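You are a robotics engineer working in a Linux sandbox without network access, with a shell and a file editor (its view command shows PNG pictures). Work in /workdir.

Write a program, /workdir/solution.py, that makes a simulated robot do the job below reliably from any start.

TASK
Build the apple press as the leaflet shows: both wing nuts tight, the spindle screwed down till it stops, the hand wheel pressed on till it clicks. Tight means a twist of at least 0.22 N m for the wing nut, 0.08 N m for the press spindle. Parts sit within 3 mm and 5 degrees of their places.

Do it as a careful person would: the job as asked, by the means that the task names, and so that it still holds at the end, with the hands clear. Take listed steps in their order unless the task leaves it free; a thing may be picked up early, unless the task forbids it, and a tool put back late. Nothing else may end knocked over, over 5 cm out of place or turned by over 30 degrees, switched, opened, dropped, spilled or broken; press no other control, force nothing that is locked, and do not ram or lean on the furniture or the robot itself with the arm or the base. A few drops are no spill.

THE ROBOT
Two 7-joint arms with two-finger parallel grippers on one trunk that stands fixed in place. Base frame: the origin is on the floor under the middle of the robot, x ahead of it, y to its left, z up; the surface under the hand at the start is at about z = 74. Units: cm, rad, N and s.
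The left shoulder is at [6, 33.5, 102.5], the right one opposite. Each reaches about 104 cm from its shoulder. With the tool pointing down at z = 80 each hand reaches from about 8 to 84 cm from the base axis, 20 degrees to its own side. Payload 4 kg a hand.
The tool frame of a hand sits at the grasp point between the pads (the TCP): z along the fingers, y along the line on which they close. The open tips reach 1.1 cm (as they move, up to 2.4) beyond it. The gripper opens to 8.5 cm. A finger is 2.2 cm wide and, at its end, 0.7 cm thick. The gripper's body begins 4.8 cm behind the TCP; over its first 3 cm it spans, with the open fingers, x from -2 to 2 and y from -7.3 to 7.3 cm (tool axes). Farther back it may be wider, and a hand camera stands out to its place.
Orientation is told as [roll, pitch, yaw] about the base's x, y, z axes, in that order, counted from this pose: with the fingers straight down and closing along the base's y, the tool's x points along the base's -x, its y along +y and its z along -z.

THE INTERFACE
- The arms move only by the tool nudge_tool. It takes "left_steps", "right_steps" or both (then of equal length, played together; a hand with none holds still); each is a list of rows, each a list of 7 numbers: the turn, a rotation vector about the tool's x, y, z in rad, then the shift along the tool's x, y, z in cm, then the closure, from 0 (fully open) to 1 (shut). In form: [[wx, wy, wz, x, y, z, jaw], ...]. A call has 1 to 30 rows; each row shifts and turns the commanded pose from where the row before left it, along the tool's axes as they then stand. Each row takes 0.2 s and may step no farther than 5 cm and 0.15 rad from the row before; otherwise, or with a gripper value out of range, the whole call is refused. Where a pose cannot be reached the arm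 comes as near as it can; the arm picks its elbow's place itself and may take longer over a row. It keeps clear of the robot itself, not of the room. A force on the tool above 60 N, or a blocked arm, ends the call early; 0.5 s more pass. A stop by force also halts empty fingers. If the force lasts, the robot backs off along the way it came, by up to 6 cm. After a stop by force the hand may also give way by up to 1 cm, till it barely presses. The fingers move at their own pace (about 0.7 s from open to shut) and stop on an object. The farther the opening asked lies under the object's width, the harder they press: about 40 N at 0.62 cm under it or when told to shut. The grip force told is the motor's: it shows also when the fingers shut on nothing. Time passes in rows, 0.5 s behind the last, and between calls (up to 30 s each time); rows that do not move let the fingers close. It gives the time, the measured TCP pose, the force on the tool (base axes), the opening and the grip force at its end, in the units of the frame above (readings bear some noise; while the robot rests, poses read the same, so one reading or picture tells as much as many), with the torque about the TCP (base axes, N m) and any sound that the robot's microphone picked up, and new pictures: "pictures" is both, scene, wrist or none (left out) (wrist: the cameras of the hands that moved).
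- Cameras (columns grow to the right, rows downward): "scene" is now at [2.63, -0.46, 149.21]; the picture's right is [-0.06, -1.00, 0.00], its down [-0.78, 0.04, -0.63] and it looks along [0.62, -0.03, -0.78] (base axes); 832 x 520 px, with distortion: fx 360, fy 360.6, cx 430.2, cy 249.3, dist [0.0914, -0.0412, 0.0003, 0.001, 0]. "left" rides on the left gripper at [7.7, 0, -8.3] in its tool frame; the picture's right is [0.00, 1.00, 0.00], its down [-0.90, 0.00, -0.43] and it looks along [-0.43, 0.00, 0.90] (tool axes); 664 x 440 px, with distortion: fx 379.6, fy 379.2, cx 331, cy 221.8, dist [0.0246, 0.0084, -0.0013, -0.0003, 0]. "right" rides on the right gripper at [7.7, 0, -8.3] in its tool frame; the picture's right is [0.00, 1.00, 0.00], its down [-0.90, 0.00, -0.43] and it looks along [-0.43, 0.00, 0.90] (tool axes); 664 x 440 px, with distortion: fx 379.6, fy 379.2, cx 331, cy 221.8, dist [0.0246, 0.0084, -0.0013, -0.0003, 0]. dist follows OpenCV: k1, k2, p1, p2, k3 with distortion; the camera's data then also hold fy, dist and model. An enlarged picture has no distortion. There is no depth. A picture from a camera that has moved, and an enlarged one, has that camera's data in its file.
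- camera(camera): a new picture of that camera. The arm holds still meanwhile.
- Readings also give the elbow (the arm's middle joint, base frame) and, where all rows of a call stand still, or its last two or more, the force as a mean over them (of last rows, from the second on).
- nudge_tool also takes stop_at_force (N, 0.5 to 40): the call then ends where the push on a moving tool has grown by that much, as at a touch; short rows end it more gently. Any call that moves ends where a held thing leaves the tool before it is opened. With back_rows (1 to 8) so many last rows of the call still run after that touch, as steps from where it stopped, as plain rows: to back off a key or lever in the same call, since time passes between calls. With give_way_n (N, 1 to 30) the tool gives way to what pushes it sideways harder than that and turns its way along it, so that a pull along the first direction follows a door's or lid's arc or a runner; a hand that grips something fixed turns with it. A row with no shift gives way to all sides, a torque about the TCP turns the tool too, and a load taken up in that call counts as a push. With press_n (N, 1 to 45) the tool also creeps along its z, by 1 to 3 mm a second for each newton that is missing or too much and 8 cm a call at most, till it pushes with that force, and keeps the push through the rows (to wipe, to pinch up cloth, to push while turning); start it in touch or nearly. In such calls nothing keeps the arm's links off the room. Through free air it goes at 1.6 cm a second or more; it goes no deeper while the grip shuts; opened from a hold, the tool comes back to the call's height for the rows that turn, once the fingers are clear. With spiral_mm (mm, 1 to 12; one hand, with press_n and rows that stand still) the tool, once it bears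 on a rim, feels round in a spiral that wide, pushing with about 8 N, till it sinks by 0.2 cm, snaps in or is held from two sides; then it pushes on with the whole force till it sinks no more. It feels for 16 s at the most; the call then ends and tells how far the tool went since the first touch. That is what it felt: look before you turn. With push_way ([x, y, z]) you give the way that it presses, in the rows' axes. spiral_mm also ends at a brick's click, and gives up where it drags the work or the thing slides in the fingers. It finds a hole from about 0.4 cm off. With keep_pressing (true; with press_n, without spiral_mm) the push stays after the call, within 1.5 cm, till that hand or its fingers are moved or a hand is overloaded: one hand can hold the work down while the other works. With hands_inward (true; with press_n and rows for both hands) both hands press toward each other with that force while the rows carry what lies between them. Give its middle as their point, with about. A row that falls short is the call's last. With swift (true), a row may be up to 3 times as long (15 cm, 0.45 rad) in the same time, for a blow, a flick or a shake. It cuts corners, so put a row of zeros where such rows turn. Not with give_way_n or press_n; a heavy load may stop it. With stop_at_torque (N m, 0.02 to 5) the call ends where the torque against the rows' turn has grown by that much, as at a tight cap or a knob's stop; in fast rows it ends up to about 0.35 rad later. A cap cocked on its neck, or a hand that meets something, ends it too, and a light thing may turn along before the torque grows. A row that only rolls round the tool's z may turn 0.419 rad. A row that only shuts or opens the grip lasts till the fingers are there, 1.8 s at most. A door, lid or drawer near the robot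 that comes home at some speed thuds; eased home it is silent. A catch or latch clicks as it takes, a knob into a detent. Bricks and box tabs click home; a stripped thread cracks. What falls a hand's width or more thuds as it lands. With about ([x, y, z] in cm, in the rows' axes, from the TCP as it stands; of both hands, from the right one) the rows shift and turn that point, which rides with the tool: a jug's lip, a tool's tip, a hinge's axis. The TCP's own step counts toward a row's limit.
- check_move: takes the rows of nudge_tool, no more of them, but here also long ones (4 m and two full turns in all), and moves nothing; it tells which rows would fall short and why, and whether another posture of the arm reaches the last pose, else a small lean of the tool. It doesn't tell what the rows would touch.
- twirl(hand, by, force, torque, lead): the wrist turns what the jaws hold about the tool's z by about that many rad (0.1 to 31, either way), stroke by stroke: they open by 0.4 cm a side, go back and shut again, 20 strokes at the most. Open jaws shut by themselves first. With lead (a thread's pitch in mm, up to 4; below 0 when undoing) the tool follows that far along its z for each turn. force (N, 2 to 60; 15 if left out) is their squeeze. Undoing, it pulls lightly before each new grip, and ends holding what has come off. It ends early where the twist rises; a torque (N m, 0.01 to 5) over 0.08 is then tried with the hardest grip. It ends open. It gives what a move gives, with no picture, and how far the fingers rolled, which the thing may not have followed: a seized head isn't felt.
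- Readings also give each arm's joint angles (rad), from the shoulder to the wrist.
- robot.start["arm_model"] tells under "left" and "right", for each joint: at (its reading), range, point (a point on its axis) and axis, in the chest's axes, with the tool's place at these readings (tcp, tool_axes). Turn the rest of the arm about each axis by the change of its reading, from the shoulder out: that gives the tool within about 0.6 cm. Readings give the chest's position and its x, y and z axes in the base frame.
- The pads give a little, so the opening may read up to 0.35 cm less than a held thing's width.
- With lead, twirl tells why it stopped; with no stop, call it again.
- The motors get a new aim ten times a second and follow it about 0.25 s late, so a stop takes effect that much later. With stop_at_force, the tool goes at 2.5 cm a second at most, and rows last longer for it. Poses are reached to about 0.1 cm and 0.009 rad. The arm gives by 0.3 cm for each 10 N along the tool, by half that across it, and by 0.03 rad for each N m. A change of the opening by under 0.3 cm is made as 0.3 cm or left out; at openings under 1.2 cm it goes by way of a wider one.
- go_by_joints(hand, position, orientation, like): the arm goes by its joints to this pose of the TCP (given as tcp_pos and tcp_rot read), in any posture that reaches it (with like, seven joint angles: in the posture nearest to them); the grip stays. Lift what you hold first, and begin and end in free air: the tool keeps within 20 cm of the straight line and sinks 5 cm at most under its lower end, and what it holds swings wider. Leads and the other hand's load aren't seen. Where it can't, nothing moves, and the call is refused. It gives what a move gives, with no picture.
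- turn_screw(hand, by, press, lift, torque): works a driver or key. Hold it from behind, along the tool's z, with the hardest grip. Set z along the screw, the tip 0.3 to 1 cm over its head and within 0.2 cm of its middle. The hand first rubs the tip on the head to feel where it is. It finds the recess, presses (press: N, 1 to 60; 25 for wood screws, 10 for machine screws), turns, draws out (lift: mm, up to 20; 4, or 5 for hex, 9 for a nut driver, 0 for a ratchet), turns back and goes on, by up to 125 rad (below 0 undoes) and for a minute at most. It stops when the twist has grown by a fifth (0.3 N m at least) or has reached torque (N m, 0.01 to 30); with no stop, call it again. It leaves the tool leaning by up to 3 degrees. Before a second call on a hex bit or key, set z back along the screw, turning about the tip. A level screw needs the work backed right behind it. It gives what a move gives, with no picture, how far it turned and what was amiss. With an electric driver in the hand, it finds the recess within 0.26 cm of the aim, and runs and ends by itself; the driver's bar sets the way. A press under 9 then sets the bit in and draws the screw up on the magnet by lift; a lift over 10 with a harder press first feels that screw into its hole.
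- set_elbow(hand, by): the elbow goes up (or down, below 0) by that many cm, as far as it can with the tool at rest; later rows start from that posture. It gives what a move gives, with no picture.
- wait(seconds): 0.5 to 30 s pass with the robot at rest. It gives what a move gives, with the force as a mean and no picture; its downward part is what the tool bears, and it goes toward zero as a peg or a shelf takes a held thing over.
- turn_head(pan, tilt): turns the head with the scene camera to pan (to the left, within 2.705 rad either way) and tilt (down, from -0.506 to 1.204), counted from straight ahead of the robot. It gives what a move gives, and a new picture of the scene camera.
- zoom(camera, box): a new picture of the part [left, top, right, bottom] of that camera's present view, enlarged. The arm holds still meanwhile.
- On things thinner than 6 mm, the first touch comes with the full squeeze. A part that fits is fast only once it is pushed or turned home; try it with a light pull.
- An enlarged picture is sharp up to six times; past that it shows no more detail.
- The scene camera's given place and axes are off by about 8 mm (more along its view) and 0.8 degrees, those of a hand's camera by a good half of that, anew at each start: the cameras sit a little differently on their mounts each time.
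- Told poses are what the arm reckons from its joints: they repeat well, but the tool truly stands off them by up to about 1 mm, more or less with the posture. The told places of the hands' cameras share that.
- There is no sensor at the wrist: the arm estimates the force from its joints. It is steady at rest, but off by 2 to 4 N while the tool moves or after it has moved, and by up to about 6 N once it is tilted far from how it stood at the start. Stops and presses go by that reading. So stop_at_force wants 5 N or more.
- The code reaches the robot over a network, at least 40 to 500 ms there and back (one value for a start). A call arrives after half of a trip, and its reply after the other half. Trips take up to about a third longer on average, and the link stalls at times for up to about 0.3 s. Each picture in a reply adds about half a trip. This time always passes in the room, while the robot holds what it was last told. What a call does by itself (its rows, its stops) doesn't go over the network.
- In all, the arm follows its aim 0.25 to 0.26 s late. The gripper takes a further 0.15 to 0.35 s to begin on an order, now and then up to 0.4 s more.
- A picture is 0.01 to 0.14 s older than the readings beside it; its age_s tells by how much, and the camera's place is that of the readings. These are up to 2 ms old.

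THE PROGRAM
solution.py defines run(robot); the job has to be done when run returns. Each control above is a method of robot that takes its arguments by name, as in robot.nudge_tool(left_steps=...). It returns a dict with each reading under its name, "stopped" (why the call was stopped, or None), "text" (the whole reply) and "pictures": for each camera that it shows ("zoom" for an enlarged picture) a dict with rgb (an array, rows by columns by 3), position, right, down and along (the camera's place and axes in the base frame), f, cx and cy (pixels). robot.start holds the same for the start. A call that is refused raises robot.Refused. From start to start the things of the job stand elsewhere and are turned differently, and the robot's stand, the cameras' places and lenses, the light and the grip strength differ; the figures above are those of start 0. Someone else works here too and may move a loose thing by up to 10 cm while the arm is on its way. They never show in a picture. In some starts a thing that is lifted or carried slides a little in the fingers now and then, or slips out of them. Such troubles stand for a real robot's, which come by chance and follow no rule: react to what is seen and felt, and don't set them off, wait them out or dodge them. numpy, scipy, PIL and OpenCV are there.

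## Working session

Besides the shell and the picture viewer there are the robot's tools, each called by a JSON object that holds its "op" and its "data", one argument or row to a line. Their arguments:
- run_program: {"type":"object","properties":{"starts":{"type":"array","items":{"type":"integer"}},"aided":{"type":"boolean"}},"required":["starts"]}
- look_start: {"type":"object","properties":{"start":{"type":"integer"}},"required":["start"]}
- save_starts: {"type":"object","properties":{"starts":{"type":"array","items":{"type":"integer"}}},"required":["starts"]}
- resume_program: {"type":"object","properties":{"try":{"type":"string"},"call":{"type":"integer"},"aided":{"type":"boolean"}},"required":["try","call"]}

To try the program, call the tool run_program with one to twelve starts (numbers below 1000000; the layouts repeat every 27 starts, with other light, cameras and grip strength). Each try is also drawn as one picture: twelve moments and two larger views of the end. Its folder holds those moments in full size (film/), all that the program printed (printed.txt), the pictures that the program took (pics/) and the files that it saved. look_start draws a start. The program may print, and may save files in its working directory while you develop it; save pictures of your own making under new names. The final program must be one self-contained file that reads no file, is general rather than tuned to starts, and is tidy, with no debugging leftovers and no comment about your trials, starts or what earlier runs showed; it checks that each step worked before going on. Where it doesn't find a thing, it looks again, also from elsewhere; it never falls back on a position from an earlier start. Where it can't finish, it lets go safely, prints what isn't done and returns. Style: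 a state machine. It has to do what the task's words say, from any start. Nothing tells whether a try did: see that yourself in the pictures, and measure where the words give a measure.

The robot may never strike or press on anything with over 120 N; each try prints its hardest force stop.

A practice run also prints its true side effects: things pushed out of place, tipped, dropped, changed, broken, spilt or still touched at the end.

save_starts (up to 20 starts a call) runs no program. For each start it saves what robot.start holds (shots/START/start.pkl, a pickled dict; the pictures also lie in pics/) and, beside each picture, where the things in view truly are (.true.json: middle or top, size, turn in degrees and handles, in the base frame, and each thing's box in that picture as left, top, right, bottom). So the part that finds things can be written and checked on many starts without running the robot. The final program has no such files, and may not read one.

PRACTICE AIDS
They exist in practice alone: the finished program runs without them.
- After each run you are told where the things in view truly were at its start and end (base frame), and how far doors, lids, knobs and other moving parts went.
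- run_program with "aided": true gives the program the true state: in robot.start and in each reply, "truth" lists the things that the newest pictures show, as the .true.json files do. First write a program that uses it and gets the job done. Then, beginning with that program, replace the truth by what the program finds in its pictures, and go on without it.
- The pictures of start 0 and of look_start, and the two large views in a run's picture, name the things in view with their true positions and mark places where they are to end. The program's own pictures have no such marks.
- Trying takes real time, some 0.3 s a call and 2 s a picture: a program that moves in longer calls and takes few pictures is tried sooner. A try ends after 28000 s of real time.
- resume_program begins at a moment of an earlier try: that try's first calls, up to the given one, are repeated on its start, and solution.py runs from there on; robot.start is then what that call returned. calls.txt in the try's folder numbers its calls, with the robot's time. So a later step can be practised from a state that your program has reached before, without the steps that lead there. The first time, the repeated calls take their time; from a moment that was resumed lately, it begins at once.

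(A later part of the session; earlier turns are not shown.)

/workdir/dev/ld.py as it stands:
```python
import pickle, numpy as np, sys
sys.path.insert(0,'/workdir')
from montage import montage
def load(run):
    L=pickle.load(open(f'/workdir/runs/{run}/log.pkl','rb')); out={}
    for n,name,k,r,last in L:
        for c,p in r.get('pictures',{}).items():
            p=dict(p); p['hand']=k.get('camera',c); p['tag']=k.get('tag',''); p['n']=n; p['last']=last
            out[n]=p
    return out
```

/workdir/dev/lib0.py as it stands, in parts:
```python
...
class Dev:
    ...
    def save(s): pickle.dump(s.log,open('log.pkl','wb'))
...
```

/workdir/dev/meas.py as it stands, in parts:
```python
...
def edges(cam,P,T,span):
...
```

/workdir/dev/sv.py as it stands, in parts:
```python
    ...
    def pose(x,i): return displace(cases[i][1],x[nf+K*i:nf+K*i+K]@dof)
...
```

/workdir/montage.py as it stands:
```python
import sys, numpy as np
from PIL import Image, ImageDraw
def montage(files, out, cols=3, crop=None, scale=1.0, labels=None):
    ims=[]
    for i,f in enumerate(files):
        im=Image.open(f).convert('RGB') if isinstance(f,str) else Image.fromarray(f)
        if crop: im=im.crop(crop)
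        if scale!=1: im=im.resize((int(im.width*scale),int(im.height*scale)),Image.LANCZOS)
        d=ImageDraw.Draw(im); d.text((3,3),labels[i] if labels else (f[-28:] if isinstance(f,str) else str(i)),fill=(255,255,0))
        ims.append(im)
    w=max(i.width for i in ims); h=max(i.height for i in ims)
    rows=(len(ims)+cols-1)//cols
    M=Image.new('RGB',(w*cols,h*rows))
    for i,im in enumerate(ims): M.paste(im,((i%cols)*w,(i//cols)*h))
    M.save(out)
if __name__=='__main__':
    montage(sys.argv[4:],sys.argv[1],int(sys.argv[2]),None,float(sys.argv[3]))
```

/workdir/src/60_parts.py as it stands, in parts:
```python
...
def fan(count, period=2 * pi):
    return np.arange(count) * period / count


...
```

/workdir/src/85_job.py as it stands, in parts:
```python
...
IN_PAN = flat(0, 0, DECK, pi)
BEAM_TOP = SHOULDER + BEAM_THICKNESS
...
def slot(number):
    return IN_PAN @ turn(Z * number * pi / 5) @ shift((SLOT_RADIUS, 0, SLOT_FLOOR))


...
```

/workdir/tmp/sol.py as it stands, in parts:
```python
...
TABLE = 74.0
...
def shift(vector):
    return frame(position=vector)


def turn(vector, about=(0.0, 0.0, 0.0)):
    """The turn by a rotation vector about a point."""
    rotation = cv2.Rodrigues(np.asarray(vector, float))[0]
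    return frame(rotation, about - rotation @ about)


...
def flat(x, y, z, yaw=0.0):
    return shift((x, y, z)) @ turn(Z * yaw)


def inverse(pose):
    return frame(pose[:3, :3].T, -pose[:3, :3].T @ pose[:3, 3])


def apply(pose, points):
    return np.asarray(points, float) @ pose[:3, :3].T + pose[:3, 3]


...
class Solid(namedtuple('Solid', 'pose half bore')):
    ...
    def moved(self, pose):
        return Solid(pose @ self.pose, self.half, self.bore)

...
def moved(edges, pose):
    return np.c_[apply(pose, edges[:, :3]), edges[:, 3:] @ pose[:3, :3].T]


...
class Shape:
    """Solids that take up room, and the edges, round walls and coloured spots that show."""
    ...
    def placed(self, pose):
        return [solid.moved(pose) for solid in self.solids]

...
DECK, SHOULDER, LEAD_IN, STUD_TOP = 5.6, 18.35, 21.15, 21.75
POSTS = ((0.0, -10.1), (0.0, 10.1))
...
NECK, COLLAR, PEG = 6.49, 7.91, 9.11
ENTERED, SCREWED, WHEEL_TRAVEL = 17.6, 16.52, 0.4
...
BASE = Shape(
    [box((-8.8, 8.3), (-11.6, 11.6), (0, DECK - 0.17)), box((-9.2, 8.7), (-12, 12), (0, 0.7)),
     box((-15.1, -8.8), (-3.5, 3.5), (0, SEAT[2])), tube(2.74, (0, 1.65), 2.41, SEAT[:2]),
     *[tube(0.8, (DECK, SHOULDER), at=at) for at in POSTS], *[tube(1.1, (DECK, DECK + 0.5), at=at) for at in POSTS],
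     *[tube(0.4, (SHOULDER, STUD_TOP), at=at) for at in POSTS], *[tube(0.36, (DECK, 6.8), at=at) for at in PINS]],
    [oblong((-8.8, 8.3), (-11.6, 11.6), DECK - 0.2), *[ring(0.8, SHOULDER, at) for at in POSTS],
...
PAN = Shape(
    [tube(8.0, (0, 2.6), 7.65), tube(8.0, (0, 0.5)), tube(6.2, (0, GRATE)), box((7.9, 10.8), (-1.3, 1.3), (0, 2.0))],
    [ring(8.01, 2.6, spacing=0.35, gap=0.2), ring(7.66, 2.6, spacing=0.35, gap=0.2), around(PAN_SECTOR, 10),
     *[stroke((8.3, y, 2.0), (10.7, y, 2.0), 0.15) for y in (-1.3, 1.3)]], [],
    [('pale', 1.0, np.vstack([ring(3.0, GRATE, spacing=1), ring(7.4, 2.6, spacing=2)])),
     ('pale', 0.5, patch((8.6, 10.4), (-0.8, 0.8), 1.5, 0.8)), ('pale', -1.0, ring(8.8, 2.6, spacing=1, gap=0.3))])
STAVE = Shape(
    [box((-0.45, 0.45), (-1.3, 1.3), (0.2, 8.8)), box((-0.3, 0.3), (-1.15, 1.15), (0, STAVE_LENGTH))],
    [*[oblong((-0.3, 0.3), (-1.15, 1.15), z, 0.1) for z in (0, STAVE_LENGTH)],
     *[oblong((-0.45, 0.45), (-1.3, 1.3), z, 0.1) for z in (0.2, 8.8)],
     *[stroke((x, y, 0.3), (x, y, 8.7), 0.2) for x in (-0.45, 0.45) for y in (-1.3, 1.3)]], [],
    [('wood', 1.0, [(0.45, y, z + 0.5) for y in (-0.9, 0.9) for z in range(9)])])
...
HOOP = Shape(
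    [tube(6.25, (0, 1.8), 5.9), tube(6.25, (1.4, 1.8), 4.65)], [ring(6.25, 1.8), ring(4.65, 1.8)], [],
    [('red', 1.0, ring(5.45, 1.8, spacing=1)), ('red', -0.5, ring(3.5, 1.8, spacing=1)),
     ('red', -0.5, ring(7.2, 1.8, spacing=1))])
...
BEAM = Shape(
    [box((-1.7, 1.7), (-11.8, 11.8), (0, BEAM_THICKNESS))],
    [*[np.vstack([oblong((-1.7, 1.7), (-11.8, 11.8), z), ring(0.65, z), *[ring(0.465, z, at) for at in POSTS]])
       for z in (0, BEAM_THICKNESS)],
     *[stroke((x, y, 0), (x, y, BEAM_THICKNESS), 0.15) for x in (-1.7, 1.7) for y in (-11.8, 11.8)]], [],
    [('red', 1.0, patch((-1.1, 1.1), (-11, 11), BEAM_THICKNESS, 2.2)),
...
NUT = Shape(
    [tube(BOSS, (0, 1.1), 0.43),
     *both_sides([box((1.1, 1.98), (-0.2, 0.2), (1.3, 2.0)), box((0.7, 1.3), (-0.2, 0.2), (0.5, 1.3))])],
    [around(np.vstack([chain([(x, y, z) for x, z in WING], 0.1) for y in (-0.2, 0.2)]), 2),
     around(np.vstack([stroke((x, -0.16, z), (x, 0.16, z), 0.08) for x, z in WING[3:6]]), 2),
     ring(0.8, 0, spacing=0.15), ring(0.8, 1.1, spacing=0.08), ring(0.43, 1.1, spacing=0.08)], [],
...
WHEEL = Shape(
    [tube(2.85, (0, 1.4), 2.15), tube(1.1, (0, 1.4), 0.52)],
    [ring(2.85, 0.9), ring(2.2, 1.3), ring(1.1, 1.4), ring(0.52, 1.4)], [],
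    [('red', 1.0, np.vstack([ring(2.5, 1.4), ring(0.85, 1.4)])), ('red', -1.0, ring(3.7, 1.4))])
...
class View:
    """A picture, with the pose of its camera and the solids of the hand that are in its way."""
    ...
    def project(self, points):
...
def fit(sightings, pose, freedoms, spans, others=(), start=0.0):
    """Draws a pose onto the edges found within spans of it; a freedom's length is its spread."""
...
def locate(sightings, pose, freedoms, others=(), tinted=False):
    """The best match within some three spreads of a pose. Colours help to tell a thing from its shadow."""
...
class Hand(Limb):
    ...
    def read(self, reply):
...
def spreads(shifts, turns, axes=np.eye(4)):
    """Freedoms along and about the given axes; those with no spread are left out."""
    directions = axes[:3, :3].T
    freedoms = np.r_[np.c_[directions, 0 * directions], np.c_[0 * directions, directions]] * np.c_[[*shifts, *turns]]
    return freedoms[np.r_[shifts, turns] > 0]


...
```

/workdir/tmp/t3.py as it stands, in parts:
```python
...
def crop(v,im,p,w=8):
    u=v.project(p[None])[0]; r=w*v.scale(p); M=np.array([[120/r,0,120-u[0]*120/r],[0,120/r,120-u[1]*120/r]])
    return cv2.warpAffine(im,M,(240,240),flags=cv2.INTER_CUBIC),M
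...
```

{"op": "run_program", "data": {
  "starts": [130,131,132,133,134,135,136,137,138,139]
}}

```text
start 130: the program ran to its end; ended at 1627 s after 914 calls; force stops 0; side effects: none; picture: runs/033_start130/film.png
truly, at the start (base frame, cm): steel juice cup middle [74.7, -42.5, 75.8], turned -7.0 degrees; juice pan middle [67.4, -23.7, 75.3], turned -102.0 degrees; basket stave middle [49.8, 34.4, 79.1], turned -82.0 degrees; basket stave middle [50.4, 30.4, 79.1], turned -82.0 degrees; basket stave middle [51.0, 26.5, 79.1], turned -82.0 degrees; basket stave middle [51.5, 22.5, 79.1], turned -82.0 degrees; basket stave middle [52.1, 18.6, 79.1], turned -82.0 degrees; basket stave middle [54.8, 35.1, 79.1], turned -82.0 degrees; basket stave middle [55.3, 31.1, 79.1], turned -82.0 degrees; basket stave middle [55.9, 27.2, 79.1], turned -82.0 degrees; basket stave middle [56.5, 23.2, 79.1], turned -82.0 degrees; basket stave middle [57.0, 19.3, 79.1], turned -82.0 degrees; basket hoop middle [72.7, 25.7, 74.9], turned 138.0 degrees; pressing plate middle [59.8, 49.8, 78.3], turned 155.0 degrees; cross beam middle [50.6, -35.5, 75.0], turned -84.0 degrees; wing nut middle [47.9, -3.5, 74.7], turned -108.0 degrees
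truly, at the end (base frame, cm): steel juice cup middle [55.9, 0.0, 77.0], turned 2.0 degrees; juice pan middle [66.2, 0.1, 80.9], turned -90.0 degrees; basket stave middle [63.4, 3.1, 84.5], turned 54.0 degrees; basket stave middle [63.4, -3.0, 84.5], turned -54.0 degrees; basket stave middle [71.8, -3.0, 84.5], turned -126.0 degrees; basket stave middle [69.2, 5.0, 84.5], turned -18.0 degrees; basket stave middle [69.2, -4.9, 84.5], turned -162.0 degrees; basket stave middle [62.4, 0.0, 84.5], turned -90.0 degrees; basket stave middle [66.0, 5.0, 84.5], turned 18.0 degrees; basket stave middle [66.0, -4.9, 84.5], turned -18.0 degrees; basket stave middle [71.8, 3.1, 84.5], turned -54.0 degrees; basket stave middle [72.8, 0.1, 84.5], turned -90.0 degrees; basket hoop middle [67.7, 0.1, 88.5], turned 111.0 degrees; pressing plate middle [67.7, 0.1, 85.9], turned 129.0 degrees; cross beam middle [67.6, 0.1, 93.4], turned -90.0 degrees; wing nut middle [67.5, 10.1, 95.5], turned 64.0 degrees
The apple press is built.

start 131: the program ran to its end; ended at 1697 s after 987 calls; force stops 0; side effects: none; picture: runs/033_start131/film.png
truly, at the start (base frame, cm): steel juice cup middle [61.6, -42.0, 75.8], turned -138.0 degrees; juice pan middle [70.4, -14.4, 75.3], turned -87.0 degrees; basket stave middle [59.5, 42.8, 79.1], turned -94.0 degrees; basket stave middle [59.2, 38.8, 79.1], turned -94.0 degrees; basket stave middle [58.9, 34.8, 79.1], turned -94.0 degrees; basket stave middle [58.7, 30.8, 79.1], turned -94.0 degrees; basket stave middle [58.4, 26.8, 79.1], turned -94.0 degrees; basket stave middle [64.5, 42.4, 79.1], turned -94.0 degrees; basket stave middle [64.2, 38.5, 79.1], turned -94.0 degrees; basket stave middle [63.9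, 34.5, 79.1], turned -94.0 degrees; basket stave middle [63.7, 30.5, 79.1], turned -94.0 degrees; basket stave middle [63.4, 26.5, 79.1], turned -94.0 degrees; basket hoop middle [77.3, 32.3, 74.9], turned 74.0 degrees; pressing plate middle [55.9, 56.7, 78.3], turned 11.0 degrees; cross beam middle [48.3, -20.4, 75.0], turned -92.0 degrees; wing nut middle [50.0, 30.7, 74.7], turned -1.0 degrees
truly, at the end (base frame, cm): steel juice cup middle [55.9, 10.1, 77.0], turned -65.0 degrees; juice pan middle [66.2, 10.0, 80.9], turned -90.0 degrees; basket stave middle [69.2, 5.0, 84.5], turned -162.0 degrees; basket stave middle [71.8, 6.9, 84.5], turned -126.0 degrees; basket stave middle [66.0, 5.0, 84.5], turned 162.0 degrees; basket stave middle [63.4, 13.0, 84.5], turned -126.0 degrees; basket stave middle [62.4, 10.0, 84.5], turned -90.0 degrees; basket stave middle [72.8, 10.0, 84.5], turned 90.0 degrees; basket stave middle [69.2, 14.9, 84.5], turned 163.0 degrees; basket stave middle [71.8, 13.0, 84.5], turned 126.0 degrees; basket stave middle [66.0, 14.9, 84.5], turned 18.0 degrees; basket stave middle [63.4, 6.9, 84.5], turned -54.0 degrees; basket hoop middle [67.6, 10.0, 88.5], turned 74.0 degrees; pressing plate middle [67.6, 10.0, 85.9], turned -140.0 degrees; cross beam middle [67.5, 9.9, 93.4], turned -90.0 degrees; wing nut middle [67.5, -0.1, 95.5], turned 0.0 degrees
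The apple press is built.

start 132: the program ran to its end; ended at 2067 s after 981 calls; force stops 0; side effects: none; picture: runs/033_start132/film.png
truly, at the start (base frame, cm): steel juice cup middle [80.5, -38.4, 75.8], turned 98.0 degrees; juice pan middle [69.2, -14.1, 75.3], turned -94.0 degrees; basket stave middle [54.4, 47.7, 79.1], turned -97.0 degrees; basket stave middle [53.9, 43.7, 79.1], turned -97.0 degrees; basket stave middle [53.4, 39.7, 79.1], turned -97.0 degrees; basket stave middle [52.9, 35.8, 79.1], turned -97.0 degrees; basket stave middle [52.4, 31.8, 79.1], turned -97.0 degrees; basket stave middle [59.3, 47.1, 79.1], turned -97.0 degrees; basket stave middle [58.8, 43.1, 79.1], turned -97.0 degrees; basket stave middle [58.3, 39.1, 79.1], turned -97.0 degrees; basket stave middle [57.8, 35.2, 79.1], turned -97.0 degrees; basket stave middle [57.3, 31.2, 79.1], turned -97.0 degrees; basket hoop middle [72.3, 33.8, 74.9], turned -136.0 degrees; pressing plate middle [68.4, 52.8, 78.3], turned 102.0 degrees; cross beam middle [48.9, -21.2, 75.0], turned -91.0 degrees; wing nut middle [55.0, -22.1, 74.7], turned 138.0 degrees
truly, at the end (base frame, cm): steel juice cup middle [55.9, 10.1, 77.0], turned 83.0 degrees; juice pan middle [66.2, 10.0, 80.9], turned -90.0 degrees; basket stave middle [71.9, 7.0, 84.5], turned -126.0 degrees; basket stave middle [71.9, 13.0, 84.5], turned 126.0 degrees; basket stave middle [66.1, 5.0, 84.5], turned 162.0 degrees; basket stave middle [63.5, 13.1, 84.5], turned -126.0 degrees; basket stave middle [62.4, 10.0, 84.5], turned 90.0 degrees; basket stave middle [72.8, 10.0, 84.5], turned 90.0 degrees; basket stave middle [69.2, 5.1, 84.5], turned -162.0 degrees; basket stave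 middle [69.3, 15.0, 84.5], turned 162.0 degrees; basket stave middle [66.1, 15.0, 84.5], turned -162.0 degrees; basket stave middle [63.5, 6.9, 84.5], turned 127.0 degrees; basket hoop middle [67.6, 10.0, 88.5], turned -136.0 degrees; pressing plate middle [67.6, 10.0, 85.9], turned -48.0 degrees; cross beam middle [67.6, 10.1, 93.4], turned -90.0 degrees; wing nut middle [67.5, 20.1, 95.5], turned 43.0 degrees
The apple press is built.

start 133: the program ran to its end; ended at 1815 s after 1057 calls; force stops 0; side effects: none; picture: runs/033_start133/film.png
truly, at the start (base frame, cm): steel juice cup middle [63.5, -39.4, 75.8], turned -12.0 degrees; juice pan middle [72.4, -25.1, 75.3], turned -102.0 degrees; basket stave middle [53.0, 33.9, 79.1], turned -80.0 degrees; basket stave middle [53.7, 30.0, 79.1], turned -80.0 degrees; basket stave middle [54.4, 26.0, 79.1], turned -80.0 degrees; basket stave middle [55.1, 22.1, 79.1], turned -80.0 degrees; basket stave middle [55.8, 18.2, 79.1], turned -80.0 degrees; basket stave middle [57.9, 34.8, 79.1], turned -80.0 degrees; basket stave middle [58.6, 30.9, 79.1], turned -80.0 degrees; basket stave middle [59.3, 26.9, 79.1], turned -80.0 degrees; basket stave middle [60.0, 23.0, 79.1], turned -80.0 degrees; basket stave middle [60.7, 19.0, 79.1], turned -80.0 degrees; basket hoop middle [76.4, 24.6, 74.9], turned -137.0 degrees; pressing plate middle [89.5, 43.2, 78.3], turned 139.0 degrees; cross beam middle [53.6, -29.0, 75.0], turned -82.0 degrees; wing nut middle [51.8, -0.8, 74.7], turned -139.0 degrees
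truly, at the end (base frame, cm): steel juice cup middle [60.9, 0.1, 77.0], turned 79.0 degrees; juice pan middle [71.2, 0.0, 80.9], turned -90.0 degrees; basket stave middle [67.4, 0.1, 84.5], turned -90.0 degrees; basket stave middle [71.0, -4.9, 84.5], turned -19.0 degrees; basket stave middle [77.9, 0.0, 84.5], turned -90.0 degrees; basket stave middle [74.3, 4.9, 84.5], turned -19.0 degrees; basket stave middle [74.3, -5.0, 84.5], turned -162.0 degrees; basket stave middle [68.5, 3.1, 84.5], turned 54.0 degrees; basket stave middle [68.4, -3.0, 84.5], turned -54.0 degrees; basket stave middle [71.1, 5.0, 84.5], turned 18.0 degrees; basket stave middle [76.9, 3.0, 84.5], turned -54.0 degrees; basket stave middle [76.8, -3.1, 84.5], turned -126.0 degrees; basket hoop middle [72.7, 0.0, 88.5], turned -152.0 degrees; pressing plate middle [72.7, -0.1, 85.9], turned 79.0 degrees; cross beam middle [72.5, 0.0, 93.4], turned -90.0 degrees; wing nut middle [72.5, 10.1, 95.5], turned 4.0 degrees
Setback: the nut is not between the fingers.
The apple press is built.

start 134: the program ran to its end; ended at 1898 s after 1092 calls; force stops 0; side effects: none; picture: runs/033_start134/film.png
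truly, at the start (base frame, cm): steel juice cup middle [81.1, -36.1, 75.8], turned -162.0 degrees; juice pan middle [69.5, -7.4, 75.3], turned -90.0 degrees; basket stave middle [49.0, 47.3, 79.1], turned -88.0 degrees; basket stave middle [49.2, 43.3, 79.1], turned -88.0 degrees; basket stave middle [49.4, 39.3, 79.1], turned -88.0 degrees; basket stave middle [49.5, 35.3, 79.1], turned -88.0 degrees; basket stave middle [49.7, 31.3, 79.1], turned -88.0 degrees; basket stave middle [54.0, 47.5, 79.1], turned -88.0 degrees; basket stave middle [54.2, 43.5, 79.1], turned -88.0 degrees; basket stave middle [54.4, 39.5, 79.1], turned -88.0 degrees; basket stave middle [54.5, 35.5, 79.1], turned -88.0 degrees; basket stave middle [54.7, 31.5, 79.1], turned -88.0 degrees; basket hoop middle [68.1, 38.1, 74.9], turned -106.0 degrees; pressing plate middle [67.4, 62.3, 78.3], turned -157.0 degrees; cross beam middle [45.6, -2.9, 75.0], turned 94.0 degrees; wing nut middle [56.7, -7.9, 74.7], turned -93.0 degrees
truly, at the end (base frame, cm): steel juice cup middle [55.9, 15.1, 77.0], turned -148.0 degrees; juice pan middle [66.2, 15.0, 80.9], turned -90.0 degrees; basket stave middle [71.8, 12.0, 84.5], turned -125.0 degrees; basket stave middle [69.2, 20.0, 84.5], turned 163.0 degrees; basket stave middle [69.2, 10.1, 84.5], turned -162.0 degrees; basket stave middle [63.4, 11.9, 84.5], turned 126.0 degrees; basket stave middle [66.0, 19.9, 84.5], turned 18.0 degrees; basket stave middle [72.8, 15.0, 84.5], turned 90.0 degrees; basket stave middle [71.8, 18.1, 84.5], turned 126.0 degrees; basket stave middle [66.0, 10.0, 84.5], turned 162.0 degrees; basket stave middle [62.4, 14.9, 84.5], turned 90.0 degrees; basket stave middle [63.4, 18.0, 84.5], turned 54.0 degrees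; basket hoop middle [67.6, 14.9, 88.5], turned 172.0 degrees; pressing plate middle [67.5, 15.1, 85.9], turned -172.0 degrees; cross beam middle [67.5, 15.1, 93.4], turned 90.0 degrees; wing nut middle [67.5, 25.1, 95.5], turned 77.0 degrees
The apple press is built.

start 135: the program ran to its end; ended at 2172 s after 1129 calls; force stops 0; side effects: none; picture: runs/033_start135/film.png
truly, at the start (base frame, cm): steel juice cup middle [59.2, -59.5, 75.8], turned 124.0 degrees; juice pan middle [70.5, -29.8, 75.3], turned -86.0 degrees; basket stave middle [51.0, 35.5, 79.1], turned -88.0 degrees; basket stave middle [51.1, 31.5, 79.1], turned -88.0 degrees; basket stave middle [51.2, 27.5, 79.1], turned -88.0 degrees; basket stave middle [51.3, 23.5, 79.1], turned -88.0 degrees; basket stave middle [51.5, 19.5, 79.1], turned -88.0 degrees; basket stave middle [56.0, 35.7, 79.1], turned -88.0 degrees; basket stave middle [56.1, 31.7, 79.1], turned -88.0 degrees; basket stave middle [56.2, 27.7, 79.1], turned -88.0 degrees; basket stave middle [56.3, 23.7, 79.1], turned -88.0 degrees; basket stave middle [56.5, 19.7, 79.1], turned -88.0 degrees; basket hoop middle [72.4, 20.5, 74.9], turned -164.0 degrees; pressing plate middle [70.4, 44.2, 78.3], turned 41.0 degrees; cross beam middle [56.2, -33.4, 75.0], turned 89.0 degrees; wing nut middle [80.3, -2.1, 74.7], turned 66.0 degrees
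truly, at the end (base frame, cm): steel juice cup middle [55.9, -4.9, 77.0], turned -133.0 degrees; juice pan middle [66.2, -4.9, 80.9], turned -90.0 degrees; basket stave middle [66.0, 0.0, 84.5], turned 18.0 degrees; basket stave middle [66.0, -9.9, 84.5], turned -18.0 degrees; basket stave middle [71.8, -1.9, 84.5], turned -54.0 degrees; basket stave middle [71.8, -8.0, 84.5], turned -126.0 degrees; basket stave middle [69.2, -9.9, 84.5], turned -162.0 degrees; basket stave middle [62.4, -4.9, 84.5], turned -90.0 degrees; basket stave middle [63.3, -1.9, 84.5], turned 54.0 degrees; basket stave middle [63.4, -8.0, 84.5], turned -54.0 degrees; basket stave middle [69.2, 0.0, 84.5], turned -18.0 degrees; basket stave middle [72.8, -4.9, 84.5], turned -90.0 degrees; basket hoop middle [67.6, -4.9, 88.5], turned -177.0 degrees; pressing plate middle [67.7, -4.9, 85.9], turned 56.0 degrees; cross beam middle [67.6, -4.9, 93.4], turned 90.0 degrees; wing nut middle [67.5, -15.1, 95.5], turned 25.0 degrees
Setback: the nut is not between the fingers.
The apple press is built.

start 136: the program ran to its end; ended at 2007 s after 1012 calls; force stops 0; side effects: none; picture: runs/033_start136/film.png
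truly, at the start (base frame, cm): steel juice cup middle [71.0, -45.8, 75.8], turned -87.0 degrees; juice pan middle [74.0, -21.2, 75.3], turned -96.0 degrees; basket stave middle [52.0, 46.1, 79.1], turned -89.0 degrees; basket stave middle [52.1, 42.1, 79.1], turned -89.0 degrees; basket stave middle [52.2, 38.1, 79.1], turned -89.0 degrees; basket stave middle [52.3, 34.1, 79.1], turned -89.0 degrees; basket stave middle [52.4, 30.1, 79.1], turned -89.0 degrees; basket stave middle [57.0, 46.3, 79.1], turned -89.0 degrees; basket stave middle [57.1, 42.3, 79.1], turned -89.0 degrees; basket stave middle [57.2, 38.3, 79.1], turned -89.0 degrees; basket stave middle [57.3, 34.3, 79.1], turned -89.0 degrees; basket stave middle [57.4, 30.3, 79.1], turned -89.0 degrees; basket hoop middle [70.5, 27.5, 74.9], turned 114.0 degrees; pressing plate middle [71.9, 45.6, 78.3], turned -104.0 degrees; cross beam middle [53.6, -20.2, 75.0], turned 126.0 degrees; wing nut middle [47.2, 0.9, 74.7], turned 121.0 degrees
truly, at the end (base frame, cm): steel juice cup middle [55.9, 5.0, 77.0], turned -38.0 degrees; juice pan middle [66.1, 4.9, 80.9], turned -90.0 degrees; basket stave middle [69.0, -0.1, 84.5], turned -162.0 degrees; basket stave middle [65.9, -0.1, 84.5], turned 162.0 degrees; basket stave middle [63.3, 8.0, 84.5], turned -126.0 degrees; basket stave middle [71.7, 1.8, 84.5], turned 54.0 degrees; basket stave middle [69.1, 9.8, 84.5], turned -18.0 degrees; basket stave middle [72.7, 4.8, 84.5], turned 90.0 degrees; basket stave middle [71.7, 7.9, 84.5], turned 126.0 degrees; basket stave middle [63.3, 1.9, 84.5], turned 125.0 degrees; basket stave middle [62.3, 4.9, 84.5], turned 90.0 degrees; basket stave middle [65.9, 9.8, 84.5], turned 18.0 degrees; basket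 hoop middle [67.6, 4.9, 88.5], turned 114.0 degrees; pressing plate middle [67.5, 5.0, 85.9], turned -104.0 degrees; cross beam middle [67.6, 5.0, 93.4], turned 90.0 degrees; wing nut middle [67.5, 15.1, 95.5], turned -43.0 degrees
Setback: the stave does not sit right.
Setback: the spindle is not seen where it should be.
The apple press is built.

start 137: the program ran to its end; ended at 1896 s after 948 calls; force stops 0; side effects: none; picture: runs/033_start137/film.png
truly, at the start (base frame, cm): steel juice cup middle [54.4, -47.6, 75.8], turned 10.0 degrees; juice pan middle [71.1, -23.9, 75.3], turned -90.0 degrees; basket stave middle [49.9, 34.3, 79.1], turned -73.0 degrees; basket stave middle [51.1, 30.4, 79.1], turned -73.0 degrees; basket stave middle [52.3, 26.6, 79.1], turned -73.0 degrees; basket stave middle [53.4, 22.8, 79.1], turned -73.0 degrees; basket stave middle [54.6, 19.0, 79.1], turned -73.0 degrees; basket stave middle [54.7, 35.7, 79.1], turned -73.0 degrees; basket stave middle [55.9, 31.9, 79.1], turned -73.0 degrees; basket stave middle [57.0, 28.1, 79.1], turned -73.0 degrees; basket stave middle [58.2, 24.2, 79.1], turned -73.0 degrees; basket stave middle [59.4, 20.4, 79.1], turned -73.0 degrees; basket hoop middle [74.9, 22.0, 74.9], turned -93.0 degrees; pressing plate middle [86.0, 42.0, 78.3], turned 107.0 degrees; cross beam middle [50.4, -31.0, 75.0], turned -87.0 degrees; wing nut middle [59.7, -39.9, 74.7], turned -135.0 degrees
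truly, at the end (base frame, cm): steel juice cup middle [55.9, 0.1, 77.0], turned 114.0 degrees; juice pan middle [66.0, -0.1, 80.9], turned -90.0 degrees; basket stave middle [65.7, 4.9, 84.5], turned 18.0 degrees; basket stave middle [71.6, -3.1, 84.5], turned -126.0 degrees; basket stave middle [69.0, 4.9, 84.5], turned -18.0 degrees; basket stave middle [69.0, -5.0, 84.5], turned -162.0 degrees; basket stave middle [72.6, 0.0, 84.5], turned -90.0 degrees; basket stave middle [62.2, -0.1, 84.5], turned -90.0 degrees; basket stave middle [63.1, 3.0, 84.5], turned 54.0 degrees; basket stave middle [63.2, -3.1, 84.5], turned -54.0 degrees; basket stave middle [65.8, -5.0, 84.5], turned -18.0 degrees; basket stave middle [71.6, 3.0, 84.5], turned -54.0 degrees; basket hoop middle [67.4, -0.1, 88.5], turned -92.0 degrees; pressing plate middle [67.5, -0.1, 85.9], turned 33.0 degrees; cross beam middle [67.4, -0.1, 93.4], turned -90.0 degrees; wing nut middle [67.5, -10.1, 95.5], turned 92.0 degrees
The apple press is built.

start 138: the program ran to its end; ended at 2051 s after 1041 calls; force stops 0; side effects: none; picture: runs/033_start138/film.png
truly, at the start (base frame, cm): steel juice cup middle [59.5, -41.0, 75.8], turned -164.0 degrees; juice pan middle [75.4, -21.4, 75.3], turned -90.0 degrees; basket stave middle [52.2, 42.8, 79.1], turned -83.0 degrees; basket stave middle [52.7, 38.9, 79.1], turned -83.0 degrees; basket stave middle [53.2, 34.9, 79.1], turned -83.0 degrees; basket stave middle [53.7, 30.9, 79.1], turned -83.0 degrees; basket stave middle [54.2, 26.9, 79.1], turned -83.0 degrees; basket stave middle [57.2, 43.4, 79.1], turned -83.0 degrees; basket stave middle [57.7, 39.5, 79.1], turned -83.0 degrees; basket stave middle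 [58.2, 35.5, 79.1], turned -83.0 degrees; basket stave middle [58.7, 31.5, 79.1], turned -83.0 degrees; basket stave middle [59.2, 27.6, 79.1], turned -83.0 degrees; basket hoop middle [71.0, 25.8, 74.9], turned 84.0 degrees; pressing plate middle [81.9, 43.3, 78.3], turned -59.0 degrees; cross beam middle [53.5, -13.7, 75.0], turned 94.0 degrees; wing nut middle [60.4, -12.6, 74.7], turned 170.0 degrees
truly, at the end (base frame, cm): steel juice cup middle [60.9, 5.1, 77.0], turned -120.0 degrees; juice pan middle [71.2, 5.0, 80.9], turned -90.0 degrees; basket stave middle [71.0, 10.0, 84.5], turned 18.0 degrees; basket stave middle [71.0, 0.1, 84.5], turned -18.0 degrees; basket stave middle [76.8, 8.1, 84.5], turned -55.0 degrees; basket stave middle [76.8, 1.9, 84.5], turned -126.0 degrees; basket stave middle [68.4, 8.1, 84.5], turned -126.0 degrees; basket stave middle [67.4, 5.1, 84.5], turned -90.0 degrees; basket stave middle [68.4, 2.0, 84.5], turned -54.0 degrees; basket stave middle [74.2, 9.9, 84.5], turned -18.0 degrees; basket stave middle [74.2, 0.1, 84.5], turned -162.0 degrees; basket hoop middle [72.6, 5.0, 88.5], turned 69.0 degrees; pressing plate middle [72.5, 4.9, 85.9], turned -89.0 degrees; cross beam middle [72.5, 5.0, 93.4], turned 90.0 degrees; wing nut middle [72.5, -5.1, 95.5], turned 39.0 degrees; wing nut middle [72.5, 15.1, 95.5], turned 53.0 degrees
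The apple press is built.

start 139: the program ran to its end; ended at 2056 s after 1043 calls; force stops 0; side effects: none; picture: runs/033_start139/film.png
truly, at the start (base frame, cm): steel juice cup middle [68.4, -46.3, 75.8], turned 23.0 degrees; juice pan middle [71.7, -20.1, 75.3], turned -78.0 degrees; basket stave middle [54.3, 43.0, 79.1], turned -89.0 degrees; basket stave middle [54.4, 39.0, 79.1], turned -89.0 degrees; basket stave middle [54.5, 35.0, 79.1], turned -89.0 degrees; basket stave middle [54.5, 31.0, 79.1], turned -89.0 degrees; basket stave middle [54.6, 27.0, 79.1], turned -89.0 degrees; basket stave middle [59.3, 43.1, 79.1], turned -89.0 degrees; basket stave middle [59.4, 39.1, 79.1], turned -89.0 degrees; basket stave middle [59.5, 35.1, 79.1], turned -89.0 degrees; basket stave middle [59.5, 31.1, 79.1], turned -89.0 degrees; basket stave middle [59.6, 27.1, 79.1], turned -89.0 degrees; basket hoop middle [73.9, 26.1, 74.9], turned 80.0 degrees; pressing plate middle [72.1, 44.9, 78.3], turned -130.0 degrees; cross beam middle [54.2, -21.9, 75.0], turned -86.0 degrees; wing nut middle [82.8, 1.1, 74.7], turned 54.0 degrees
truly, at the end (base frame, cm): steel juice cup middle [55.8, 5.1, 77.0], turned 112.0 degrees; juice pan middle [66.1, 5.0, 80.9], turned -90.0 degrees; basket stave middle [71.7, 8.0, 84.5], turned 126.0 degrees; basket stave middle [65.9, 9.9, 84.5], turned -162.0 degrees; basket stave middle [63.3, 8.0, 84.5], turned -126.0 degrees; basket stave middle [71.7, 2.0, 84.5], turned 54.0 degrees; basket stave middle [69.1, 9.9, 84.5], turned -18.0 degrees; basket stave middle [69.1, 0.0, 84.5], turned -162.0 degrees; basket stave middle [65.9, 0.0, 84.5], turned 162.0 degrees; basket stave middle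 [62.3, 4.9, 84.5], turned 90.0 degrees; basket stave middle [63.3, 1.9, 84.5], turned -54.0 degrees; basket stave middle [72.7, 5.0, 84.5], turned -90.0 degrees; basket hoop middle [67.5, 5.0, 88.5], turned 36.0 degrees; pressing plate middle [67.6, 4.9, 85.9], turned -130.0 degrees; cross beam middle [67.5, 5.1, 93.4], turned -90.0 degrees; wing nut middle [67.5, -5.1, 95.5], turned 39.0 degrees
Setback: the nut is not between the fingers.
The apple press is built.
```

```bash
cd /workdir
cmp solution.py tmp/final_033.py && echo same; ls runs/033_start130 runs/033_start130/film; tail -25 runs/033_start130/calls.txt | cut -c1-260
```

```text
same
runs/033_start130:
calls.txt
film
film.png
pics
printed.txt
solution.py

runs/033_start130/film:
00_0s.png
01_51s.png
02_106s.png
03_181s.png
04_254s.png
05_401s.png
06_555s.png
07_807s.png
08_947s.png
09_1179s.png
10_1378s.png
11_1627s.png
890 1576.2 s nudge_tool
891 1579.3 s nudge_tool
892 1580.5 s nudge_tool
893 1580.5 s zoom
894 1581.8 s nudge_tool
895 1584.3 s nudge_tool
896 1585.3 s nudge_tool
897 1588.6 s nudge_tool
898 1590.0 s nudge_tool
899 1591.7 s nudge_tool
900 1591.8 s zoom
901 1593.2 s nudge_tool
902 1593.3 s zoom
903 1597.3 s nudge_tool
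904 1601.7 s nudge_tool
905 1606.4 s nudge_tool
906 1608.5 s nudge_tool
907 1610.7 s nudge_tool
908 1612.8 s nudge_tool
909 1615.2 s nudge_tool
910 1619.4 s nudge_tool
911 1619.5 s camera
912 1621.6 s nudge_tool
913 1621.7 s camera
914 1626.5 s nudge_tool
```

```bash
cd /workdir && cat > tmp/t47.py <<'EOF'
import glob,json,os,numpy as np
from PIL import Image,ImageDraw
a=Image.new('RGB',(5*330,2*330)); b=Image.new('RGB',(5*340,2*220))
for i,s in enumerate(range(130,140)):
    d=f'runs/033_start{s}'
    f=sorted(glob.glob(d+'/pics/*.png'),key=lambda f:int(os.path.basename(f).split('_')[0]))[-1]
    im=Image.open(f).convert('RGB').crop((212,70,452,310)).resize((330,330),Image.LANCZOS); ImageDraw.Draw(im).text((4,4),str(s),fill=(255,255,0)); a.paste(im,(i%5*330,i//5*330))
    e=Image.open(sorted(glob.glob(d+'/film/*.png'))[-1]).convert('RGB'); w,h=e.size
    e=e.crop((int(w*.14),int(h*.06),int(w*.9),int(h*.74))).resize((340,220),Image.LANCZOS); ImageDraw.Draw(e).text((4,4),str(s),fill=(255,255,0)); b.paste(e,(i%5*340,i//5*220))
o=Image.new('RGB',(1700,1100)); o.paste(a,(0,0)); o.paste(b,(0,660)); o.save('tmp/ends.png')
EOF
python3 tmp/t47.py
```

```text
(no output)
```

View /workdir/tmp/ends.png

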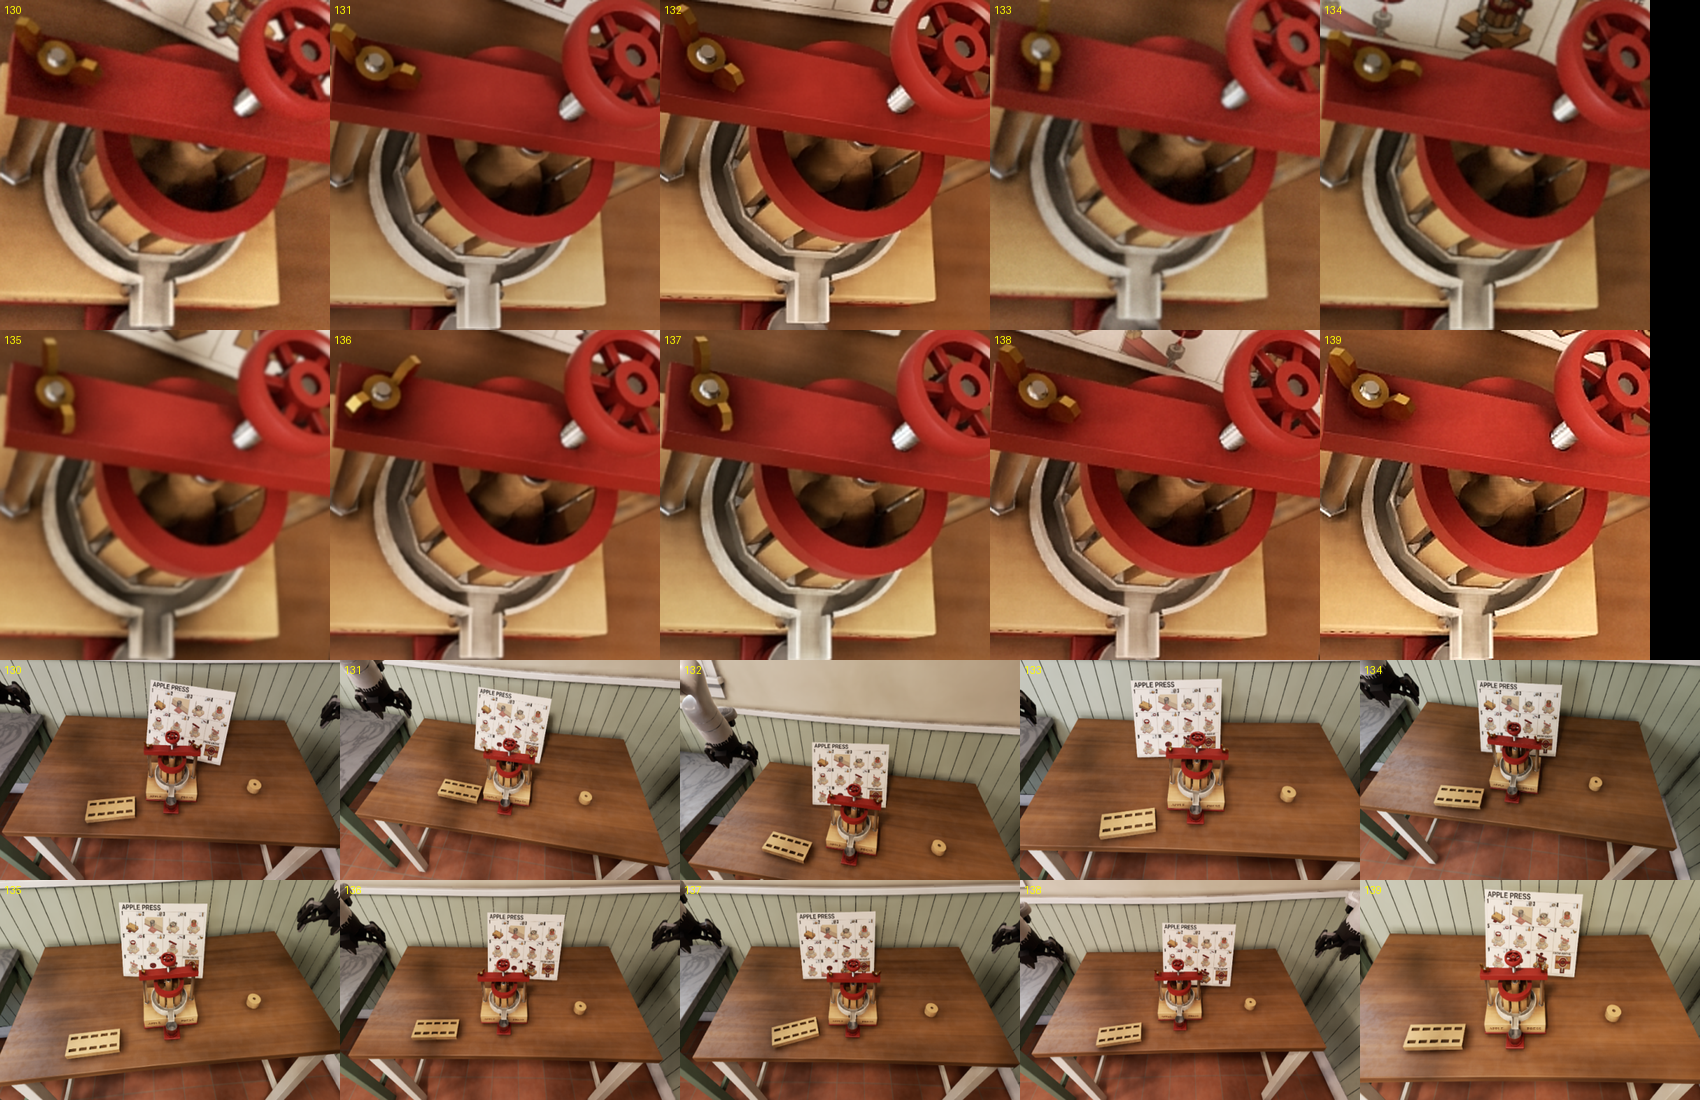

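```bash
cd /workdir && cat > tmp/t48.py <<'EOF'
import sys; sys.path[:0]=['/workdir/dev','/workdir/tmp']
from sv import *
import os
from PIL import Image
AX={130:(67.5,0),131:(67.5,10),132:(67.5,10),133:(72.5,0),134:(67.5,15),135:(67.5,-5),136:(67.5,5),137:(67.5,0),138:(72.5,5),139:(67.5,5)}
ims=[]
for s,(x,y) in AX.items():
    fs=sorted(glob.glob(f'runs/033_start{s}/pics/*.png'),key=lambda f:int(os.path.basename(f).split('_')[0]))[-2:]
    B=flat(x,y,TABLE); beam=B@shift(Z*SHOULDER); V=[]
    for f in fs:
        p=json.load(open(f[:-4]+'.json')); p['rgb']=np.array(Image.open(f).convert('RGB'))
        if 'f' not in p: p['f']=p['fx']
        v=View(p,np.eye(4)); 
        for _ in range(2):   # tie each camera to the beam, hoop and base (true places)
            whole=Shape(BEAM.placed(shift(Z*SHOULDER))+HOOP.placed(shift(Z*13.6))+PAN.placed(IN_PAN)+BASE.solids+[q for k in range(10) for q in STAVE.placed(slot(k))],[moved(BEAM.edges,shift(Z*SHOULDER)),moved(HOOP.edges,shift(Z*13.6)),moved(PAN.edges[:250],IN_PAN),BASE.edges])
            m=locate([(v,whole)],B,spreads((0.25,0.25,0.2),(0,0,0))); m=fit([(v,whole)],m.pose,spreads((0.3,0.3,0.3),(0.01,0.01,0.01)),(0.15,0.1,0.06,0.05))
            v.pose=B@inverse(m.pose)@v.pose; v.eye=v.pose[:3,3]
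        v.rgb=p['rgb']; V.append(v)
    o=BEAM.placed(beam); out=[]
    for at in POSTS:
        N=B@shift((*at,BEAM_TOP)); m=max((locate([(v,NUT) for v in V],N@turn(Z*a),spreads((0.08,0.08,0.2),(0,0,0.15)),o) for a in fan(4,pi)),key=lambda m:m.support)
        out.append('nut %s sup %.2f'%((m.pose-N)[:3,3].round(2),m.support))
    W=B@shift(Z*(SCREWED+COLLAR)); m=locate([(v,WHEEL) for v in V],W,spreads((0.1,0.1,0.25),(0,0,0)),o); out.append('wheel %s sup %.2f'%((m.pose-W)[:3,3].round(2),m.support))
    print(s,*out,sep=' | ')
    u=V[0].project(apply(B,[(0,-5.5,22.5)]))[0].astype(int); ims.append(cv2.resize(V[0].rgb[max(u[1]-80,0):u[1]+80,u[0]-125:u[0]+125],(340,218),interpolation=cv2.INTER_CUBIC))
montage(ims,'/workdir/tmp/a.png',5,None,1.0)
EOF
python3 tmp/t48.py
python3 - <<'EOF'
import pickle,glob,numpy as np
# twist at which nuts and spindle were accepted, in the logged runs of the same fastening code
import re
for d in sorted(glob.glob('/workdir/runs/032_start*')):
    L=open(d+'/log.txt').read().split('\n'); out=[]
    for i,l in enumerate(L):
        if 'advance turns' in l: out.append([float(x.split('twist')[1].split()[0]) for x in L[max(0,i-12):i] if 'twist' in x][-1])
    print(d[-3:],out,[re.sub(r'.*<nudge_tool> ','',l)[:60] for l in L if 'snap' in l or 'click' in l][-1:])
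EOF
```

```text
130 | nut [-0.03 -0.1   0.01] sup 0.61 | nut [ 0.02 -0.07 -0.06] sup 0.61 | wheel [ 0.18 -0.01  0.06] sup 0.64
131 | nut [0.01 0.03 0.06] sup 0.65 | nut [-0.07  0.06  0.05] sup 0.64 | wheel [ 0.06 -0.08  0.19] sup 0.60
132 | nut [-0.05 -0.08  0.03] sup 0.68 | nut [-0.11 -0.07  0.03] sup 0.69 | wheel [0.01 0.01 0.12] sup 0.58
133 | nut [-0.11 -0.01  0.04] sup 0.48 | nut [-0.08  0.02  0.13] sup 0.42 | wheel [-0.1   0.14  0.48] sup 0.49
134 | nut [-0.04 -0.    0.08] sup 0.65 | nut [-0.03  0.11 -0.01] sup 0.56 | wheel [0.1  0.07 0.17] sup 0.59
135 | nut [-0.08 -0.08  0.04] sup 0.55 | nut [-0.09 -0.09  0.02] sup 0.61 | wheel [ 0.04 -0.    0.09] sup 0.62
136 | nut [-0.19  0.18  0.2 ] sup 0.69 | nut [-0.13  0.08 -0.01] sup 0.70 | wheel [-0.13  0.13  0.25] sup 0.63
137 | nut [0.07 0.17 0.12] sup 0.70 | nut [0.03 0.07 0.01] sup 0.69 | wheel [-0.04  0.02  0.25] sup 0.68
138 | nut [ 0.04 -0.05  0.02] sup 0.67 | nut [ 0.02 -0.04 -0.02] sup 0.65 | wheel [0.02 0.05 0.14] sup 0.52
139 | nut [ 0.04  0.01 -0.02] sup 0.66 | nut [ 0.02 -0.02 -0.01] sup 0.70 | wheel [0.03 0.09 0.07] sup 0.61
122 [0.73, 0.73, 0.56] ['heard: snap F [-2.9  2.6 34.8] T [ 0.27  0.11 -0.16]']
123 [0.67, 0.6, 0.45] ['heard: snap F [-5.2  3.9 35.3] T [-0.1   0.02 -0.06]']
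124 [0.99, 0.92, 0.8] ['heard: snap F [-7.5  1.8 35.4] T [ 0.13 -0.22  0.23]']
125 [0.61, 0.79, 0.48] ['heard: snap F [-2.6 -2.9 24.5] T [ 0.01  0.17 -0.02]']
126 [0.55, 0.63, 0.61] ['heard: snap F [-4.9  2.  25.4] T [-0.02  0.07  0.01]']
127 [0.6, 0.82, 0.45] ['heard: snap F [-4.3  2.9 24.7] T [ 0.21 -0.3   0.14]']
128 [] []
129 [0.56, 0.65, 0.81] ['heard: snap F [-6.1  2.7 24.5] T [ 0.14 -0.25 -0.08]']
```

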